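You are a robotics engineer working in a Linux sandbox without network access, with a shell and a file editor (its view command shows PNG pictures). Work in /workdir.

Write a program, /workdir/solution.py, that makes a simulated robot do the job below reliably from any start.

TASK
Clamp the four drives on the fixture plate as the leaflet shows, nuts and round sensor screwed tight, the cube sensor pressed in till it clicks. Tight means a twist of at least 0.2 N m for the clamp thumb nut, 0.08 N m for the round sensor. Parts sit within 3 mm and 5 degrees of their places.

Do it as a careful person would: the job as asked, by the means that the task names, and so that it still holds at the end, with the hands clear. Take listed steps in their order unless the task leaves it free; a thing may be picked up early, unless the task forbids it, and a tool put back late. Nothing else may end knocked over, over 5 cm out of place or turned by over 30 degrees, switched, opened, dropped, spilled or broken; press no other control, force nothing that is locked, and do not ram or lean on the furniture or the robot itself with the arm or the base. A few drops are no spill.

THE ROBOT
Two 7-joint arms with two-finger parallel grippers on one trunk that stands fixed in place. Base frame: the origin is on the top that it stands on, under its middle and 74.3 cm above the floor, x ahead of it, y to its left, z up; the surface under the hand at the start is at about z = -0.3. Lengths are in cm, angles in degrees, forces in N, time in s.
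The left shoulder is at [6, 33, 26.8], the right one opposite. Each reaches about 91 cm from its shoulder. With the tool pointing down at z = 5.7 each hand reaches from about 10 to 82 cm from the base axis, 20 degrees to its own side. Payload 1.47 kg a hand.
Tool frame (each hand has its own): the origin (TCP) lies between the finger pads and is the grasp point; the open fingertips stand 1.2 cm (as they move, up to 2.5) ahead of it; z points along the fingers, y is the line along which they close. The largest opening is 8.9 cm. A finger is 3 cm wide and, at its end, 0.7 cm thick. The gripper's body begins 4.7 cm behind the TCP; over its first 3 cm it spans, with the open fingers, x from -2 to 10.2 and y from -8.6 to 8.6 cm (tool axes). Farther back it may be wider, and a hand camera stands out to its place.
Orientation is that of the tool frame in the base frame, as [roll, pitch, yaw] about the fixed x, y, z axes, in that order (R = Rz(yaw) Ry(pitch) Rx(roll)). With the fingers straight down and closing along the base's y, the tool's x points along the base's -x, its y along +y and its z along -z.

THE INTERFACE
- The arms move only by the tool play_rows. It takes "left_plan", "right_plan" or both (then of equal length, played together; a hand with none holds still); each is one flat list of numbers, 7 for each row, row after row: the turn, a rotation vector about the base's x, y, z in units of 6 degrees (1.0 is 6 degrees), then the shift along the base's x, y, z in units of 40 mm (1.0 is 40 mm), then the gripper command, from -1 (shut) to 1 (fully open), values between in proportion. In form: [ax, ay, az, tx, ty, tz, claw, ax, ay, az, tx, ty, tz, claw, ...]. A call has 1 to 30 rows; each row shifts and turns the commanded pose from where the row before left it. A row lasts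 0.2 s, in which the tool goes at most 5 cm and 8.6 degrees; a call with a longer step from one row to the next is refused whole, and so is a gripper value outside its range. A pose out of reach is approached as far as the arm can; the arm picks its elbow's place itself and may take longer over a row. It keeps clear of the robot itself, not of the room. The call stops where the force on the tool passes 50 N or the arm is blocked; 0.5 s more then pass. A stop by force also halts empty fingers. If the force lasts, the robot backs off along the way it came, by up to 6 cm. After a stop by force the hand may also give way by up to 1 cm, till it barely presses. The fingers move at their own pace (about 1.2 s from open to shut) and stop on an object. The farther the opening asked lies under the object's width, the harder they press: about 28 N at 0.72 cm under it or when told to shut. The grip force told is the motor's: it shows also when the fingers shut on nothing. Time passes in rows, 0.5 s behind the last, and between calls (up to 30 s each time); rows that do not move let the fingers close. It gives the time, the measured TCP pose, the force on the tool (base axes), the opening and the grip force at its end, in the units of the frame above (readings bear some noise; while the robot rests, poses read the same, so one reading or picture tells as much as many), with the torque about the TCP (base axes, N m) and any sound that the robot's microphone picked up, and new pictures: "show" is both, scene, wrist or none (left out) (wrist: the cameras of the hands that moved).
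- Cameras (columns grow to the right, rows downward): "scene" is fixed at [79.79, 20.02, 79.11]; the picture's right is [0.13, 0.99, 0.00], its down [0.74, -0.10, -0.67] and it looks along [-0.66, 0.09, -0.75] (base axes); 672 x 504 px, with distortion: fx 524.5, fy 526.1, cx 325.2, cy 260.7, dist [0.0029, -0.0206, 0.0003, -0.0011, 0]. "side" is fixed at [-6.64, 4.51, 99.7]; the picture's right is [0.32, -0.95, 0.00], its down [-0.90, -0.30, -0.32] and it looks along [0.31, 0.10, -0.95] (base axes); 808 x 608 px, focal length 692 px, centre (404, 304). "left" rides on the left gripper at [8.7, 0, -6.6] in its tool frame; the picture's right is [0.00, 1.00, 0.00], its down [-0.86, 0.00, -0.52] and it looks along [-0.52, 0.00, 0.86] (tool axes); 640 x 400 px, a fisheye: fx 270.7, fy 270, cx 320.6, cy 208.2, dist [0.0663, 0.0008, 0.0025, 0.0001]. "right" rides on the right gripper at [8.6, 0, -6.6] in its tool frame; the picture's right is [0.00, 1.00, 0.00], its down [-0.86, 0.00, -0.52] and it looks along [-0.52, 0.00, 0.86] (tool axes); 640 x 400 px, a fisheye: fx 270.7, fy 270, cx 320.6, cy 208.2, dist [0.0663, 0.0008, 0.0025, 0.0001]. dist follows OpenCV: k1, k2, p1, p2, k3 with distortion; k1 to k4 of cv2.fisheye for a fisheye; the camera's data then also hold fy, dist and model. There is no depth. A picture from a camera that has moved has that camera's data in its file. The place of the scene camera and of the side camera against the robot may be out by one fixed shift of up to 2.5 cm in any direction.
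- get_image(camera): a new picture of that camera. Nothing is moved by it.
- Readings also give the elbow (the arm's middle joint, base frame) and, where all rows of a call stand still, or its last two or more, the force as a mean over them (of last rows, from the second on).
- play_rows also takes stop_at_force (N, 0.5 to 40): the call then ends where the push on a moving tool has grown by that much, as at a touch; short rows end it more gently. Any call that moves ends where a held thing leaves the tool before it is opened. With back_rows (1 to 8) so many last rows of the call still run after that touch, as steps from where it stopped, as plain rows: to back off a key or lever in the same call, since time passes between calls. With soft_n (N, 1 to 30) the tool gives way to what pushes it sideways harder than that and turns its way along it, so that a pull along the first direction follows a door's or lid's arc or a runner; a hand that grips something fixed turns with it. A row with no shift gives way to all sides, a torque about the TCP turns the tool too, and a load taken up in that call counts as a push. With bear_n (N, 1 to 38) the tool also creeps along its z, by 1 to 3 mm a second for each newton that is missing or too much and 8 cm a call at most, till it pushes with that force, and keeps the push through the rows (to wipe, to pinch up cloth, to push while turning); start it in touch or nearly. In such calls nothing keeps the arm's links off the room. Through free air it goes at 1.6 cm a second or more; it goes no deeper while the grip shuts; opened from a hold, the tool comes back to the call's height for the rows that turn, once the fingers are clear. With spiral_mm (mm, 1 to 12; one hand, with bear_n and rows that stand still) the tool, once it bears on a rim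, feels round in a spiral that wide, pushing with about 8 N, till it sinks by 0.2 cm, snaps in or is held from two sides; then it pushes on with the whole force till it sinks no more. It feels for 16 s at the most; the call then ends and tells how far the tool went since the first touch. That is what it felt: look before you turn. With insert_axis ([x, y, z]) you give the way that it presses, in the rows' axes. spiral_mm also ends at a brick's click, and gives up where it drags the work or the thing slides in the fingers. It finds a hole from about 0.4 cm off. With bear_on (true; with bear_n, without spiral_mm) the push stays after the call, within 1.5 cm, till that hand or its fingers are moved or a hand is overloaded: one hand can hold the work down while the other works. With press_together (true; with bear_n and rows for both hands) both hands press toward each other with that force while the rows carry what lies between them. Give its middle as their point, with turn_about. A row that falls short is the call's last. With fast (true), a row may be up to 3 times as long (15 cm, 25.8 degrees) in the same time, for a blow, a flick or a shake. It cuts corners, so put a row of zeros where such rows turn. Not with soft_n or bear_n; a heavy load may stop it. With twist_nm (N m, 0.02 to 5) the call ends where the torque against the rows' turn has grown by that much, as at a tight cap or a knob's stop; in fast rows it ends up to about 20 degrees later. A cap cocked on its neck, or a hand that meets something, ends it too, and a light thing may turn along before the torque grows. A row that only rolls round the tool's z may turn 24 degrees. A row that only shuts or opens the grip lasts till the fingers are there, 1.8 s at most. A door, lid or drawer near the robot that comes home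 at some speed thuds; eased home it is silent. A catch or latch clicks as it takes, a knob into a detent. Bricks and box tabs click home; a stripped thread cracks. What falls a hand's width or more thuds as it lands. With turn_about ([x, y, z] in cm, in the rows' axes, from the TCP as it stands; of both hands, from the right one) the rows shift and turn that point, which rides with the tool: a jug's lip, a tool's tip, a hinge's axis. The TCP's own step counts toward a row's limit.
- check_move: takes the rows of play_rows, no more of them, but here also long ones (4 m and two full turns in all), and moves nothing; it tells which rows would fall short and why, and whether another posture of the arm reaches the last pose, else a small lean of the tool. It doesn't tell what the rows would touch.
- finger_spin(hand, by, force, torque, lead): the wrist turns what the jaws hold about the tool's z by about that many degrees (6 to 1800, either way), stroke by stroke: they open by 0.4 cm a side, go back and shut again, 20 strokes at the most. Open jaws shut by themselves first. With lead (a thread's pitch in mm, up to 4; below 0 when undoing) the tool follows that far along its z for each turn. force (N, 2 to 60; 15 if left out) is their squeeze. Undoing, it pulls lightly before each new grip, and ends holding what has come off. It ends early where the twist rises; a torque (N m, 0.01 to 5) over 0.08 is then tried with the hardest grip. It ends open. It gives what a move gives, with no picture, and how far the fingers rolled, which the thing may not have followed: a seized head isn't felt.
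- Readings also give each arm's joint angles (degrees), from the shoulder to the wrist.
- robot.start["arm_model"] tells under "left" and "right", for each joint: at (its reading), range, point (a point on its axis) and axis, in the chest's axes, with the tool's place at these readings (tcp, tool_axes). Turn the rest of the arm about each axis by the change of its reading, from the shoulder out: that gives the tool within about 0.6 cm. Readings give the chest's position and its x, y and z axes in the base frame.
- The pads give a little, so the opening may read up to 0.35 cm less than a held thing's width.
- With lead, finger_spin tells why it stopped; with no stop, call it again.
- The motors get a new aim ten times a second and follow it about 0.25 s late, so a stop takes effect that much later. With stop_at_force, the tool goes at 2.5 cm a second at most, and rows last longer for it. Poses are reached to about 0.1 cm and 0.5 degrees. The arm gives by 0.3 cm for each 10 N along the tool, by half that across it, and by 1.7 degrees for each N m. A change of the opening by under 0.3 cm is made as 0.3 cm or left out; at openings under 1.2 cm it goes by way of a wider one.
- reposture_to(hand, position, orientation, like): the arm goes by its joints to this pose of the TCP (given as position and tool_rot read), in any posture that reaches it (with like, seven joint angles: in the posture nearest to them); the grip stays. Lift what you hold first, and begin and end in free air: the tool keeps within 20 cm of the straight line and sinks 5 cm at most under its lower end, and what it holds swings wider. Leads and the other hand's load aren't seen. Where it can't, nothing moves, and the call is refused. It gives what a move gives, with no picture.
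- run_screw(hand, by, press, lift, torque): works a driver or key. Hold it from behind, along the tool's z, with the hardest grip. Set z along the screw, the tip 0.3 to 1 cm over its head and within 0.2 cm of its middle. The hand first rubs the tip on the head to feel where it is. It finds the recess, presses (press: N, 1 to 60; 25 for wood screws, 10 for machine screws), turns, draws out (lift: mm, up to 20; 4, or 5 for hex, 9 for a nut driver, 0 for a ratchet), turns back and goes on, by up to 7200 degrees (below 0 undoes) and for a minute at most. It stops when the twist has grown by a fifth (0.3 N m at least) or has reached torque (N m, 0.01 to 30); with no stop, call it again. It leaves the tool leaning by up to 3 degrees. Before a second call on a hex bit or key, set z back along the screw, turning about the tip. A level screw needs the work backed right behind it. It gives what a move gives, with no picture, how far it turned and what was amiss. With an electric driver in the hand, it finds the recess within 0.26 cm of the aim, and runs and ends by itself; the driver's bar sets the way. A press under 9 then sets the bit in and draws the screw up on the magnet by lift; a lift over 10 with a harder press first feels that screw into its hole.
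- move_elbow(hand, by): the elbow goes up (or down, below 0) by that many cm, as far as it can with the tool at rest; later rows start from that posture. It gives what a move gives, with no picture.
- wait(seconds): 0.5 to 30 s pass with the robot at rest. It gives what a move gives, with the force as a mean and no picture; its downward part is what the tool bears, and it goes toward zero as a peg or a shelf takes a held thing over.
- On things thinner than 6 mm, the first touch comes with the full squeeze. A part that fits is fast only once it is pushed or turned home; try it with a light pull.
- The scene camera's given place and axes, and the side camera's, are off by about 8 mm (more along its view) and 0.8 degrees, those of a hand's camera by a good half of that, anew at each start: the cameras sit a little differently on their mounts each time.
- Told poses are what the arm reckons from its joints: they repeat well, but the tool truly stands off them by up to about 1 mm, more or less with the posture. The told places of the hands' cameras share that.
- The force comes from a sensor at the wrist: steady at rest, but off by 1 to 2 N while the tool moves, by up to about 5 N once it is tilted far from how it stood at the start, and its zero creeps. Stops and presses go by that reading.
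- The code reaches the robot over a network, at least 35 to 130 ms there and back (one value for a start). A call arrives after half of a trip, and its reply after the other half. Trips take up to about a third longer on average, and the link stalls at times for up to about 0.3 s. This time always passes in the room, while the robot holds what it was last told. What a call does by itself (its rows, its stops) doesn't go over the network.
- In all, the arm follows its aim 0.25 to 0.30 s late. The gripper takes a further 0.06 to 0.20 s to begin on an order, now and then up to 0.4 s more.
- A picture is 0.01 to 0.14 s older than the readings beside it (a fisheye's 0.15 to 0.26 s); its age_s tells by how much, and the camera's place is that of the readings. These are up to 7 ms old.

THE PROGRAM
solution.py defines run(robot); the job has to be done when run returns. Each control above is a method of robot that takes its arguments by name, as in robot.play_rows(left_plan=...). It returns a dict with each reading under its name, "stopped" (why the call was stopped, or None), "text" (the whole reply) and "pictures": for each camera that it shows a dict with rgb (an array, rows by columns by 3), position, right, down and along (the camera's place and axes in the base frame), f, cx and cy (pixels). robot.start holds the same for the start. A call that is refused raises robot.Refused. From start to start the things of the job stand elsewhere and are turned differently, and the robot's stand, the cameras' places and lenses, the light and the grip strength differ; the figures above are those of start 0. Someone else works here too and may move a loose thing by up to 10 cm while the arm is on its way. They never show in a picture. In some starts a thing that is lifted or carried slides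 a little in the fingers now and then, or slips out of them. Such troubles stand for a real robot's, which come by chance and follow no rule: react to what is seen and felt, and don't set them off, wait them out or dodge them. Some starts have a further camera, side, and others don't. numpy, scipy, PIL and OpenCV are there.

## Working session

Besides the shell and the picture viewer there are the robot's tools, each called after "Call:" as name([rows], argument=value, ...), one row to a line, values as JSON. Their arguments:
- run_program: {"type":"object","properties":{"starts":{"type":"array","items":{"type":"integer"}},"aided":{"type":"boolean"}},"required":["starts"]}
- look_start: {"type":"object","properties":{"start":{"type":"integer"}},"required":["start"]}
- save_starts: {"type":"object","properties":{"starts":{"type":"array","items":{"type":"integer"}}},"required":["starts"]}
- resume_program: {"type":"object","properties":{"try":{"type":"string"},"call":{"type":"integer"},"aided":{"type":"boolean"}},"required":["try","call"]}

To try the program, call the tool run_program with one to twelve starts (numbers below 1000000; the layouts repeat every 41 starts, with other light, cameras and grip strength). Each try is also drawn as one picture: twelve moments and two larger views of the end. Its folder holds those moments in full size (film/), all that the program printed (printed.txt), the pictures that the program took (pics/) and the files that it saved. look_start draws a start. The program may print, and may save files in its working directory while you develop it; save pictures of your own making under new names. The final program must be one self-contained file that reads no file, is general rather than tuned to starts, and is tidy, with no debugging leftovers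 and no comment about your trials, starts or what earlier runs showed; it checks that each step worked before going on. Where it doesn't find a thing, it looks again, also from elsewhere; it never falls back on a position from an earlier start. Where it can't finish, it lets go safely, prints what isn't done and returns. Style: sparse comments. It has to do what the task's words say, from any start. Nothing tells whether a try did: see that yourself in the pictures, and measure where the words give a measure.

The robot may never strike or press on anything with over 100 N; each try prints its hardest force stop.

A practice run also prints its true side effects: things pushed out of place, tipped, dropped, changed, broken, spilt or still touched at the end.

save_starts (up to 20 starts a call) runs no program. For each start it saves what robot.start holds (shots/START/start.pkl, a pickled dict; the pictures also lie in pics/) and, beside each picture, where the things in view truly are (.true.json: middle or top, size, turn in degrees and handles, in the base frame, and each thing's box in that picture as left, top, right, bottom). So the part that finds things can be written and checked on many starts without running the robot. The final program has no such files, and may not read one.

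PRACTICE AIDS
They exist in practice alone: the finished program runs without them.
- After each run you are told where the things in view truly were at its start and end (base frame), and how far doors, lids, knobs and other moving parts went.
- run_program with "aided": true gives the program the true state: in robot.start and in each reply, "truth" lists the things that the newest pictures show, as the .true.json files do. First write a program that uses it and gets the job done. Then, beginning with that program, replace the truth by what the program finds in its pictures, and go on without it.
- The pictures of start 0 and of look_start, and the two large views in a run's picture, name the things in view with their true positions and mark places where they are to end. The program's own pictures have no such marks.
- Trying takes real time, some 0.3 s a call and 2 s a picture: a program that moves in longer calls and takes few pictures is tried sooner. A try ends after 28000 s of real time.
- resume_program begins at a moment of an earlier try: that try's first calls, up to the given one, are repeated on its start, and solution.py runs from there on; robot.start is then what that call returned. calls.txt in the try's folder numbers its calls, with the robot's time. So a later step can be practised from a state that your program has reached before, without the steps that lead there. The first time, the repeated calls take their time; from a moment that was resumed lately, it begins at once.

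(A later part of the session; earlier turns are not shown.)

```bash
cd /workdir && ls && wc -l src/*
```

```text
__pycache__
ba0.py
base0.py
build.py
cams1.pkl
dev_log.py
dev_truth.py
dv.py
ed.py
exp_flip.py
exp_nut.py
lg.sh
m2.py
m3.py
meas.py
mk.sh
mont.py
mounts.pkl
mv.py
pics
plot_lay.py
resume.py
runs
sh.py
shots
solution.py
src
src_016
start0
t1.py
t10.py
t11.py
t12.py
t13.py
t14.py
t15.py
t16.py
t17.py
t18.py
t19.py
t2.py
t20.py
t21.py
t22.py
t23.py
t24.py
t25.py
t26.py
t27.py
t3.py
t4.py
t5.py
t6.py
t7.py
t8.py
t9.py
tr.py
v
x1.py
x2.py
x3.py
x4.py
x5.py
x6.py
   99 src/a_geom.py
  107 src/b_arm.py
  246 src/c_shapes.py
  317 src/d_vision.py
  123 src/f_world.py
  215 src/g_motion.py
  211 src/h_finding.py
  198 src/k_grasps.py
  198 src/m_looking.py
  273 src/n_job.py
 1987 total
```

```bash
cd /workdir && cat mk.sh build.py resume.py ed.py lg.sh && ls runs 2>/dev/null | tail -30
```

```text
#!/bin/bash
# dev build
head -2 dev_truth.py > /tmp/dev_kinds.py
python3 build.py src/[a-z]_*.py /tmp/dev_kinds.py dev_log.py "$@" && python3 -m py_compile solution.py
import sys,glob
files=sys.argv[1:] or sorted(glob.glob('src/[a-z]_*.py'))
out=''
for f in files:
    t=''.join(l for l in open(f) if '#dev' not in l or (sys.argv[1:] and 'import' not in l))
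    out+=t.strip('\n')+'\n\n\n'
open('solution.py','w').write(out.rstrip('\n')+'\n')
# resume.py RUN START TAG : dev build that starts from the state saved at that step
import sys,pickle,zlib,base64,os,numpy as np
run,s,tag=sys.argv[1:4]
st=[x for x in pickle.load(open(f'runs/{run}_start{s}/states.pkl','rb')) if x['tag']==tag][0]
st['maps']=[(m.dtype.name,m.astype(np.float16).tobytes()) for m in st['maps']]
def plain(x):
    if isinstance(x,np.ndarray): return ('arr',x.tolist())
    if isinstance(x,(list,tuple)): return [plain(y) for y in x]
    return x.item() if isinstance(x,np.generic) else x
blob=base64.b64encode(zlib.compress(pickle.dumps({k:plain(v) for k,v in st.items()}),9))
open('/tmp/dev_resume.py','w').write(f'''
import zlib,base64
def _arr(x): return np.array(x[1]) if isinstance(x,tuple) else [_arr(y) for y in x] if isinstance(x,list) else x
ST={{k:_arr(v) for k,v in _pickle.loads(zlib.decompress(base64.b64decode({blob!r}))).items()}}
def _resume(self):
    J=DEV['job'];W=J.world;W.level=ST['level'];DEV['n']=ST['n']
    W.leaflets,W.bench,W.clutter,W.bare=[np.frombuffer(b,np.float16).reshape(GRID.shape[:2]).astype(t) for t,b in ST['maps']]
    W.parts+=[Part(k,n) for k,n,_,_ in ST['parts'][len(W.parts):]]
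    for p,(k,n,T,l) in zip(W.parts,ST['parts']): p.pose,p.last_seen=T,l
    J.hands.sort(key=lambda h:h.name!=ST['hands'][0][0])
    for h,x in zip(J.hands,ST['hands']): h.mount,h.gains,h.aim,h.asked=x[1:]
    for s,x in zip(J.steps,ST['steps']): s.done,s.fastened=x
    for p in W.parts:
        if p.pose is not None: p.lay(W.settled(p.shape,p.pose))
    for s in J.steps:
        if s.done: s.part.lay(min((s.base.pose@a for a in s.seats),key=lambda T:gap(T,s.part.pose)[1]))
Scout.survey=_resume
_do0=Job.do
Job.do=lambda self,step:step.done or _do0(self,step)
''')
os.system('./mk.sh /tmp/dev_resume.py '+' '.join(sys.argv[4:]));print('call',st['n'])
def sub(p,a,b):
    import glob
    p=glob.glob(f'src/{p}_*.py')[0] if len(p)==1 else p
    s=open(p).read();assert s.count(a)==1,(p,a,s.count(a));open(p,'w').write(s.replace(a,b))
def cut(p,a,z,b):
    import glob
    p=glob.glob(f'src/{p}_*.py')[0] if len(p)==1 else p
    s=open(p).read();assert s.count(a)==1,(p,a,s.count(a));i=s.index(a);j=s.index(z,i) if z else len(s);open(p,'w').write(s[:i]+b+s[j:])
#!/bin/bash
# lg.sh RUN START : the log without calls
grep -E '^(  (fit|s|load|offer|offered|find) |[A-Z]{3})' runs/$1_start$2/log.txt | cut -c1-${3:-170}
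010_start12
010_start17
010_start18
010_start22
010_start25
010_start29
010_start30
010_start38
010_start5
010_start6
010_start8
011_start1
011_start11
011_start42
012_start1
013_start1
014_start1
015_start0
015_start1
015_start14
015_start6
016_start0
016_start1
016_start14
016_start6
017_start14
018_start14
019_start1
019_start14
019_start5
```

```bash
cd /workdir && cat src/a_geom.py src/b_arm.py src/c_shapes.py
```

```text
"""Builds the drive fixture: round sensor, combs, drives, sleeves, bar, nuts, cube sensor.

Lengths are in cm. A pose is a 4 x 4 matrix in the base frame unless it says otherwise.
"""
import contextlib
import copy
import functools
import itertools

import cv2
import numpy as np
from scipy import ndimage
from scipy.spatial.transform import Rotation

X, Y, Z = np.eye(3)
SIDES = (Z, X, -X, Y, -Y, -Z)
HANDS = ("left", "right")


# ---------------------------------------------------------------- geometry

def unit(v):
    v = np.asarray(v, float)
    return v / (np.linalg.norm(v, axis=-1, keepdims=True) + 1e-12)


def norm(v):
    return np.linalg.norm(v, axis=-1)


def pose(p=(0, 0, 0), R=np.eye(3)):
    T = np.eye(4)
    T[:3, :3], T[:3, 3] = R, p
    return T


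def shift(x=0.0, y=0.0, z=0.0):
    return pose((x, y, z))


def turn(axis, degrees):
    return pose(R=Rotation.from_rotvec(unit(axis) * np.radians(degrees)).as_matrix())


def flat(x, y, z, yaw):
    return shift(x, y, z) @ turn(Z, yaw)


def inv(T):
    return pose(-T[:3, :3].T @ T[:3, 3], T[:3, :3].T)


def apply(T, P):
    return np.asarray(P, float) @ T[:3, :3].T + T[:3, 3]


def about(point, T):
    return pose(point) @ T @ pose(-np.asarray(point))


def twist(x):
    return pose(x[:3], Rotation.from_rotvec(x[3:6]).as_matrix())


def untwist(T):
    return np.r_[T[:3, 3], Rotation.from_matrix(T[:3, :3]).as_rotvec()]


def yaw_of(T):
    return np.degrees(np.arctan2(T[1, 0], T[0, 0]))


def tilt_of(T):
    return np.degrees(np.arccos(np.clip(T[2, 2], -1, 1)))


def wrap(degrees, period=360.0):
    return (degrees + period / 2) % period - period / 2


def gap(A, B):
    """Distance and angle between two poses."""
    x = untwist(inv(A) @ B)
    return norm(x[:3]), np.degrees(norm(x[3:]))


def blend(A, B, share):
    return A @ twist(untwist(inv(A) @ B) * share)


def side_up(T):
    return max(SIDES, key=lambda side: side @ T[2, :3])


def is_level(T):
    return np.abs(T[2, :3]).max() > 1 - 1e-7


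DOWN = turn(Y, 180)
from a_geom import *  #dev


# ---------------------------------------------------------------- arm model

def spin(axis, angles):
    """Rotation matrices about a coordinate axis (1 is y, 2 is z)."""
    c, s = np.cos(angles), np.sin(angles)
    R = np.zeros(np.shape(angles) + (3, 3))
    i, j = (axis + 1) % 3, (axis + 2) % 3
    R[..., axis, axis], R[..., i, i], R[..., j, j], R[..., j, i], R[..., i, j] = 1, c, c, s, -s
    return R


def beads(a, b, radius, count):
    return np.c_[np.linspace(a, b, count), np.full(count, radius)]


# Spheres (x, y, z, radius) that wrap each link, from its joint, with all joints at zero.
LINK_SPHERES = {
    0: beads((0, 0, 0), (0, -3, 0), 5.6, 2),
    1: np.r_[beads((0, -7, 0), (0, -7, 9), 5.3, 3), beads((0, -3, 12), (0, 0, 16), 5.3, 2)],
    2: np.r_[beads((0, 0, -8), (3, 0, -2), 5.0, 2), beads((5.25, 0, 0), (5.25, 3, 0), 5.0, 2)],
    3: np.r_[beads((0, 7, 0), (-6, 6, 8), 4.7, 3), beads((-7.75, 1, 10), (-7.75, 0, 15), 4.7, 2)],
    4: np.r_[beads((0, 0, -15), (0, -2, -11), 4.4, 2), beads((0, -6, -7), (0, -6, 0), 3.9, 3)],
    5: np.r_[beads((0, 0, 0), (-7.6, 0, -0.5), 4.7, 3), beads((-7.6, 0, 3), (-7.6, 0, 8), 4.4, 2)],
}
HAND_SPHERES = np.array([[0, 0, -13, 4.8], [0, 2, -8.5, 4.0], [0, -2, -8.5, 4.0], [8.7, 0, -8.2, 2.6],
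                         [-4.4, 0, -10.2, 2.7], [0, 6, -5.5, 2.6], [0, -6, -5.5, 2.6], [0, 0, -0.5, 3.3]])


class Arm:
    """Forward and inverse kinematics of one arm, from the model that the robot tells."""

    def __init__(self, model, chest):
        P, A = np.array(model["point"], float), unit(model["axis"])
        tool = pose(model["tcp"], np.array(model["tool_axes"]).T)
        for i, angle in enumerate(model["at"]):
            back = about(P[i], turn(A[i], -angle))
            P[i + 1:], A[i + 1:], tool = apply(back, P[i + 1:]), A[i + 1:] @ back[:3, :3].T, back @ tool
        self.axis = np.abs(A).argmax(1)
        self.sign = np.sign(A[np.arange(7), self.axis])
        self.shoulder = P[0] + chest
        self.offsets = np.diff(np.r_[P, [tool[:3, 3]]], axis=0) * [1, 0, 1]
        self.tool = np.round(tool[:3, :3])
        self.low, self.high = np.array(model["range"], float).T

    def frames(self, Q):
        Q = np.radians(np.atleast_2d(Q)) * self.sign
        R, p = np.eye(3), np.tile(self.shoulder, (len(Q), 1))
        turns, points = [], [p]
        for i in range(7):
            R = R @ spin(self.axis[i], Q[:, i])
            p = p + R @ self.offsets[i]
            turns.append(R)
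            points.append(p)
        return turns + [R @ self.tool], points

    def forward(self, q):
        R, p = self.frames(q)
        return pose(p[7][0], R[7][0])

    def spheres(self, Q):
        """Centres, radii and link numbers of the spheres that wrap the arm and its hand."""
        R, p = self.frames(Q)
        sets = {**LINK_SPHERES, 7: HAND_SPHERES}
        centres = [s[:, :3] @ R[k].transpose(0, 2, 1) + p[k][:, None] for k, s in sets.items()]
        return (np.concatenate(centres, 1), np.concatenate([s[:, 3] for s in sets.values()]),
                np.concatenate([np.full(len(s), k) for k, s in sets.items()]))

    def slack(self, Q):
        return np.minimum(Q - self.low, self.high - Q)

    def solve(self, T, step=6.0):
        """All postures that reach a pose, sampled along the last joint."""
        q7 = np.tile(np.radians(np.arange(self.low[6] + 1, self.high[6], step)), 4)
        side, flip = (np.repeat(v, len(q7) // 4) for v in ([1, 1, -1, -1], [1, -1, 1, -1]))
        R7 = T[:3, :3] @ self.tool.T
        R6 = R7 @ spin(2, -q7)
        reach = T[:3, 3] - R7 @ self.offsets[6] - R6 @ self.offsets[5] - self.shoulder
        upper, fore = self.offsets[1] + self.offsets[2], self.offsets[3]
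        with np.errstate(invalid="ignore"):
            bend = np.arccos(((reach ** 2).sum(1) - upper @ upper - fore @ fore) / (2 * norm(upper) * norm(fore)))
            q4 = bend + np.arctan2(upper[0], upper[2]) - np.arctan2(fore[0], fore[2])
            a = upper @ spin(1, q4) + fore
            b = np.einsum("nji,nj->ni", R6, reach)
            q6 = side * np.arccos(a[:, 2] / np.hypot(b[:, 0], b[:, 2])) - np.arctan2(b[:, 0], b[:, 2])
            b = np.einsum("nij,nj->ni", spin(1, q6), b)
            q5 = np.arctan2(a[:, 1], a[:, 0]) - np.arctan2(b[:, 1], b[:, 0])
            R3 = R6 @ spin(1, -q6) @ spin(2, -q5) @ spin(1, -q4)
            q2 = flip * np.arccos(R3[:, 2, 2])
        q1 = np.arctan2(flip * R3[:, 1, 2], flip * R3[:, 0, 2])
        q3 = np.arctan2(flip * R3[:, 2, 1], -flip * R3[:, 2, 0])
        Q = np.degrees(np.c_[q1, q2, q3, q4, q5, q6, q7]) * self.sign
        Q = wrap(Q[np.isfinite(Q).all(1)])
        return Q[self.slack(Q).min(1) > 0]

    def follow(self, Q, T, rounds=3):
        """The nearest postures that reach a pose close by."""
        Q = np.array(np.atleast_2d(Q), float)
        for _ in range(rounds):
            R, p = self.frames(Q)
            axes = np.stack([R[i][:, :, self.axis[i]] * self.sign[i] for i in range(7)], 1)
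            J = np.concatenate([np.cross(axes, p[7][:, None] - np.stack(p[:7], 1)) / 30, axes], 2)
            miss = np.c_[(T[:3, 3] - p[7]) / 30, Rotation.from_matrix(T[:3, :3] @ R[7].transpose(0, 2, 1)).as_rotvec()]
            Q += np.degrees(J @ np.linalg.solve(J.transpose(0, 2, 1) @ J + 1e-4 * np.eye(6), miss[..., None]))[..., 0]
        return Q, norm(miss) < 0.01
from b_arm import *  #dev


# ---------------------------------------------------------------- shapes of the parts

class Solid:
    """A convex piece between two polygons with equally many corners."""

    def __init__(self, low, high, paint, drawn="all"):
        self.low, self.high = low, high = np.asarray(low, float), np.asarray(high, float)
        self.paint, self.drawn = paint, drawn
        self.centre = np.r_[low, high].mean(0)
        self.radius = norm(np.r_[low, high] - self.centre).max()
        lid = np.cross(low[1] - low[0], low[2] - low[1])
        normals = unit(np.r_[np.cross(np.roll(low, -1, 0) - low, high - low), [lid, lid]])
        points = np.r_[low, low[:1], high[:1]]
        self.normals = normals * np.sign(((points - self.centre) * normals).sum(1))[:, None]
        self.levels = (self.normals * points).sum(1)

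    def moved(self, T):
        return Solid(apply(T, self.low), apply(T, self.high), self.paint, self.drawn)

    def holds(self, P):
        return (P @ self.normals.T <= self.levels).all(1)

    def hides(self, P, eye, margin=0.0):
        sight, away = eye - P, eye - self.centre
        hidden = (sight @ away) ** 2 > (sight ** 2).sum(1) * (away @ away - (self.radius + 2 * margin) ** 2)
        if not hidden.any():
            return hidden
        room, rate = self.levels + margin - 0.01 - P[hidden] @ self.normals.T, sight[hidden] @ self.normals.T + 1e-9
        enter = np.where(rate < 0, room / rate, 0).max(1, initial=0)
        leave = np.where(rate > 0, room / rate, 1).min(1, initial=1)
        hidden[hidden] = enter < leave
        return hidden

    def edges(self):
        n, N = len(self.low), self.normals
        for i in range(n if self.drawn else 0):
            yield self.high[i], self.high[(i + 1) % n], N[i], N[-1]
            if self.drawn != "top":
                yield self.low[i], self.high[i], N[i], N[(i - 1) % n]
            if self.drawn == "all":
                yield self.low[i], self.low[(i + 1) % n], N[i], N[-2]

    def skin(self, spacing):
        """Scattered points of the surface and their normals."""
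        a, b, c, d = self.low, np.roll(self.low, -1, 0), np.roll(self.high, -1, 0), self.high
        triangles = np.concatenate([np.stack(np.broadcast_arrays(*t), 1)
                                    for t in ((a, b, c), (a, c, d), (a, b, a.mean(0)), (c, d, d.mean(0)))])
        normals = np.r_[self.normals[:-2], self.normals[:-2], np.repeat(self.normals[-2:], len(a), 0)]
        area = np.cumsum(norm(np.cross(triangles[:, 1] - triangles[:, 0], triangles[:, 2] - triangles[:, 0]))) / 2
        index = np.searchsorted(area, np.arange(0, area[-1], spacing ** 2))
        shares = np.random.default_rng(0).dirichlet([1, 1, 1], len(index))
        return np.einsum("nk,nkj->nj", shares, triangles[index]), normals[index]


def prism(outline, z0, z1, paint, drawn="all"):
    outline = np.asarray(outline, float)
    return Solid(*(np.c_[outline, np.full(len(outline), z)] for z in (z0, z1)), paint, drawn)


def block(x0, x1, y0, y1, z0, z1, paint, drawn="all"):
    return prism([(x0, y0), (x1, y0), (x1, y1), (x0, y1)], z0, z1, paint, drawn)


def rod(radius, z0, z1, paint, drawn="all", at=(0, 0), sides=32):
    angles = np.arange(sides) * 2 * np.pi / sides
    return prism(radius * np.c_[np.cos(angles), np.sin(angles)] + at, z0, z1, paint, drawn)


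def rail(axis, start, end, profile, paint):
    """A profile drawn out along x (axis 0) or y (axis 1)."""
    return Solid(*(np.insert(np.array(profile, float), axis, v, 1) for v in (start, end)), paint)


class Shape:
    """Edge and surface samples of a part, and the coarse bodies (centre, half size, round) that bound it."""

    def __init__(self, solids, spacing, bodies=None, is_round=False):
        self.solids, self.spacing, self.is_round = solids, spacing, is_round
        self.corners = np.concatenate([np.r_[s.low, s.high] for s in solids])
        low, high = self.corners.min(0), self.corners.max(0)
        self.centre, self.half = (low + high) / 2, (high - low) / 2
        self.bodies = bodies or [(self.centre, self.half, is_round)]
        rows, paints, skins, skin_paints = [], [], [], []
        for solid in solids:
            others = [s for s in solids if s is not solid]
            for a, b, n1, n2 in solid.edges():
                count = max(1, round(norm(b - a) / spacing))
                P = a + np.outer((np.arange(count) + 0.5) / count, b - a)
                P = P[~self.seam(P, n1, n2, [s for s in others if s.paint == solid.paint])]
                rows += [(*p, *((b - a) / count), *n1, *n2) for p in P]
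                paints += [solid.paint] * len(P)
            P, N = solid.skin(1.6 * spacing)
            bare = ~np.any([s.holds(P + 0.004 * N) for s in others] + [np.zeros(len(P), bool)], 0)
            skins.append(np.c_[P, N][bare])
            skin_paints += [solid.paint] * bare.sum()
        self.points, self.steps, self.n1, self.n2 = np.split(np.array(rows), 4, 1)
        self.smooth = (self.n1 * self.n2).sum(1) > 0.9
        self.skin, self.skin_normals = np.split(np.concatenate(skins), 2, 1)
        self.paints, self.skin_paints = np.array(paints), np.array(skin_paints)

    @staticmethod
    def seam(P, n1, n2, others):
        """Where a face runs on flush into another piece, so that no edge shows."""
        def inside(offset):
            return np.any([s.holds(P + 0.02 * offset) for s in others] + [np.zeros(len(P), bool)], 0)
        return (inside(n1 - n2) | inside(n2 - n1)) & ~inside(n1 + n2)

    def hides(self, P, eye):
        hidden = np.zeros(len(P), bool)
        near = norm(np.cross(unit(eye - P), self.centre - P)) < norm(self.half)
        if near.any():
            hidden[near] = np.any([s.hides(P[near], eye) for s in self.solids], 0)
        return hidden


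PLATE_TOP, STUD_X, STUD_TOP, COLLAR_TOP = 1.2, 7.2, 11.25, 1.5
BOSS, BOSS_TOP, BOSS_STUD_TOP = (7.4, -5.2), 2.4, 2.9
POCKET_Y, RIM_TOP = 4.8, 1.6
SLOTS, SLOT_FLOOR = (-3.9, -1.3, 1.3, 3.9), 0.8
SLEEVE_SEAT, SLEEVE_LENGTH, BAR_THICKNESS, CLIP_TOP = 1.78, 7.32, 1.2, 1.6
RACK_FLOOR, BOARD_TOP, PEGS = 0.6, 0.6, ((-2.8, 6.2), (2.8, 6.2))
# The leaflet's order, toward the round sensor.
DRIVES = ("red", "yellow", "blue", "green")


def plate_shape():
    solids = [block(-9, 9, -6.8, 6.8, 0, PLATE_TOP - 0.06, "pale", "top"), rod(1.0, PLATE_TOP, BOSS_TOP, "steel", at=BOSS),
              rod(0.25, BOSS_TOP, BOSS_STUD_TOP, "steel", "", BOSS, 8)]
    bodies = [((0, 0, RIM_TOP / 2), (9, 6.8, RIM_TOP / 2), False), ((*BOSS, BOSS_TOP / 2), (1, 1, BOSS_TOP / 2), True)]
    for side in (-1, 1):
        at = (side * STUD_X, 0)
        solids += [rod(1.25, PLATE_TOP, COLLAR_TOP, "steel", at=at), rod(0.4, COLLAR_TOP, STUD_TOP, "steel", "upper", at)]
        bodies.append(((*at, STUD_TOP / 2), (0.4, 0.4, STUD_TOP / 2), True))
        for axis, length, inner in ((0, 5.75, 1.05), (1, 1.45, 5.35)):
            profile = np.array([(0, PLATE_TOP), (0.4, PLATE_TOP), (0.4, RIM_TOP), (0.15, RIM_TOP), (0, RIM_TOP - 0.15)])
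            wall = rail(axis, -length, length, profile + [inner, 0], "steel")
            solids += [wall.moved(flat(0, side * POCKET_Y, 0, yaw)) for yaw in (0, 180)]
    return Shape(solids, 0.25, bodies)


def comb_shape():
    solids = [rail(0, -5.3, 5.3, [(-1, 0), (-0.25, 0), (-0.25, 2.75), (-0.5, 3), (-1, 3)], "cream"),
              block(-5.3, 5.3, -0.25, 1, 0, SLOT_FLOOR, "cream")]
    for x in (-2.6, 0, 2.6):
        tooth = np.array([(-0.88, SLOT_FLOOR), (0.88, SLOT_FLOOR), (0.88, 2.75), (0.64, 3), (-0.64, 3), (-0.88, 2.75)])
        solids.append(rail(1, -0.25, 1, tooth + [x, 0], "cream"))
    for side in (-1, 1):
        tooth = np.array([(4.32, SLOT_FLOOR), (5.3, SLOT_FLOOR), (5.3, 3), (4.56, 3), (4.32, 2.75)])
        solids.append(rail(1, -0.25, 1, tooth * [side, 1], "cream"))
    return Shape(solids, 0.2)


def bar_shape():
    top = BAR_THICKNESS
    wall = rail(0, -1.13, 1.13, [(0.83, top), (1.13, top), (1.13, CLIP_TOP), (0.83, CLIP_TOP)], "dark")
    return Shape([block(-8.6, 8.6, -1.5, 1.5, top - 0.03, top, "pale", "top"),
                  block(-8.6, 8.6, -1.5, 1.5, 0, top - 0.03, "steel", "")]
                 + [rod(0.5, top, top + 0.005, "hole", "top", (x, 0)) for x in (-STUD_X, STUD_X)]
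                 + [wall.moved(turn(Z, yaw)) for yaw in (0, 90, 180, 270)], 0.2,
                 [((0, 0, top / 2), (8.6, 1.5, top / 2), False), ((0, 0, CLIP_TOP / 2), (1.13, 1.13, CLIP_TOP / 2), False)])


def drive_shape(paint):
    return Shape([block(-0.34, 0.34, -5, 5, 0, 7, paint), block(-0.348, -0.34, -2.8, 2.8, 1.7, 5, "label", ""),
                  block(-0.22, 0.22, 5, 5.008, 0.8, 5.2, "hole", "")], 0.25)


SHAPES = {
    "plate": plate_shape(),
    "comb": comb_shape(),
    "bar": bar_shape(),
    "sleeve": Shape([rod(0.9, 0, SLEEVE_LENGTH, "black"), rod(0.5, -0.005, SLEEVE_LENGTH + 0.005, "hole")],
                    0.15, is_round=True),
    "nut": Shape([rod(0.8, 0, 0.7, "brass"), rod(1.33, 0.7, 1.9, "brass"), rod(0.44, -0.005, 1.905, "hole")],
                 0.12, is_round=True),
    "round": Shape([rod(0.93, 0, 0.8, "olive", sides=6), rod(0.8, 0.8, 2.5, "steel"), rod(0.81, 1.25, 2.15, "maroon"),
                    Solid(rod(0.8, 2.5, 2.6, "steel").low, rod(0.7, 2.5, 2.6, "steel").high, "steel", "top"),
                    rod(0.28, 2.6, 3.1, "olive", sides=16)], 0.1, is_round=True),
    "cube": Shape([block(-0.785, 0.785, -0.785, 0.785, 0, 1.585, "purple"), rod(0.26, 1.6, 2.2, "olive", sides=16)], 0.1),
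    "board": Shape([block(-5, 5, -9, 9, 0, BOARD_TOP, "dark")], 0.4,
                   [((0, 0, BOARD_TOP / 2), (5, 9, BOARD_TOP / 2), False)] + [((*p, 1.1), (0.4, 0.4, 1.1), True) for p in PEGS]),
    "rack": Shape([block(-5.5, 5.5, -6, 6, 0, RACK_FLOOR, "dark"), block(-4.75, 4.75, -5.5, 5.5, RACK_FLOOR, 2.4, "dark", "")],
                  0.4, [((0, 0, 0.3), (5.5, 6, 0.3), False), ((0, 0, 1.2), (4.75, 5.5, 1.2), False)]),
    **{colour: drive_shape("brass" if colour == "yellow" else colour) for colour in DRIVES},
}
# What the two holders come stocked with.
STOCK = {
    "rack": [(colour, shift(x, 0, RACK_FLOOR)) for colour, x in zip(("yellow", "green", "red", "blue"), SLOTS)],
    "board": [("sleeve", shift(*peg, BOARD_TOP)) for peg in PEGS],
}
SHAPES.update({f"full {holder}": Shape(SHAPES[holder].solids + [s.moved(T) for kind, T in stock for s in SHAPES[kind].solids], 0.35)
               for holder, stock in STOCK.items()})
BOSS_SHAPE = Shape(SHAPES["plate"].solids[1:3], 0.12)

FULL_OPENING = 8.9


def tip_reach(opening):
    """How far the fingertips stand ahead of the TCP; they swing forward as they close."""
    return np.sqrt(5.5 ** 2 - (opening / 2 - 0.9) ** 2) - 3.07


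def finger_solids(opening):
    y, z = opening / 2, tip_reach(opening)
    finger = [block(-1.5, 1.5, y, y + 0.7, z - 3.8, z, "dark"), block(-1.3, 1.3, y + 0.7, y + 1.35, z - 4.5, z - 1.2, "dark", ""),
              block(-1.9, 1.9, y - 0.3, y + 6, z - 8, z - 3.7, "dark", "")]
    return finger + [s.moved(turn(Z, 180)) for s in finger]


def pads_shape(opening):
    """The fingertips, of which only the silhouette shows."""
    y, z = opening / 2, tip_reach(opening)
    finger = [block(-1.42, 1.42, y, y + 0.2, z - 3.2, z - 0.15, "dark", "upper"),
              block(-1.47, 1.47, y + 0.2, y + 0.7, z - 1.1, z - 0.11, "dark", "upper"),
              block(-1.47, 1.47, y + 0.2, y + 1.3, z - 4, z - 1.1, "dark", "")]
    shape = Shape(finger + [s.moved(turn(Z, 180)) for s in finger], 0.1)
    shape.smooth[:] = True
    return shape


def shell(low, high, spacing):
    """Points on the faces of a box."""
    axes = [np.linspace(a, b, int(np.ceil((b - a) / spacing)) + 1) for a, b in zip(low, high)]
    P = np.stack(np.meshgrid(*axes), -1).reshape(-1, 3)
    return P[(np.isclose(P, low) | np.isclose(P, high)).any(1)]


@functools.lru_cache(None)
def hand_points(openings):
    """Points on the fingers, and on the rest of the hand, in the tool frame."""
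    fingers, links = [], []
    for opening in openings:
        y, z = opening / 2, tip_reach(opening)
        fingers += [shell((-1.45, y, z - 3.8), (1.45, y + 0.7, z - 0.03), 0.7),
                    shell((-1.3, y + 1.35, z - 4.5), (1.3, y + 1.35, z - 1.2), 0.7)]
        links += [shell((-1.5, y + out, z - back), (1.5, y + out, z - back), 0.75)
                  for out, back in ((1.8, 4.5), (2.4, 5.1), (3, 5.7), (3.7, 6), (4.4, 6.3), (5.1, 6.5), (5.1, 7.5))]
    fingers, links = np.concatenate(fingers), np.concatenate(links)
    wrist = shell((-4.3, -5, -16), (3.6, 5, -9), 1.3)
    rest = [links, links * [1, -1, 1], shell((-2.2, -5.3, -8), (2.2, 5.3, -4.7), 1.1),
            wrist[norm(wrist[:, :2]) < 5.6], shell((7, -1.6, -10), (10.5, 1.6, -6), 1.1),
            shell((-5.9, -1.6, -12.2), (-3.5, 1.6, -8.1), 1.2), np.linspace((3.5, 0, -11), (7, 0, -8.5), 5)]
    return np.r_[fingers, fingers * [1, -1, 1]], np.concatenate(rest)
```

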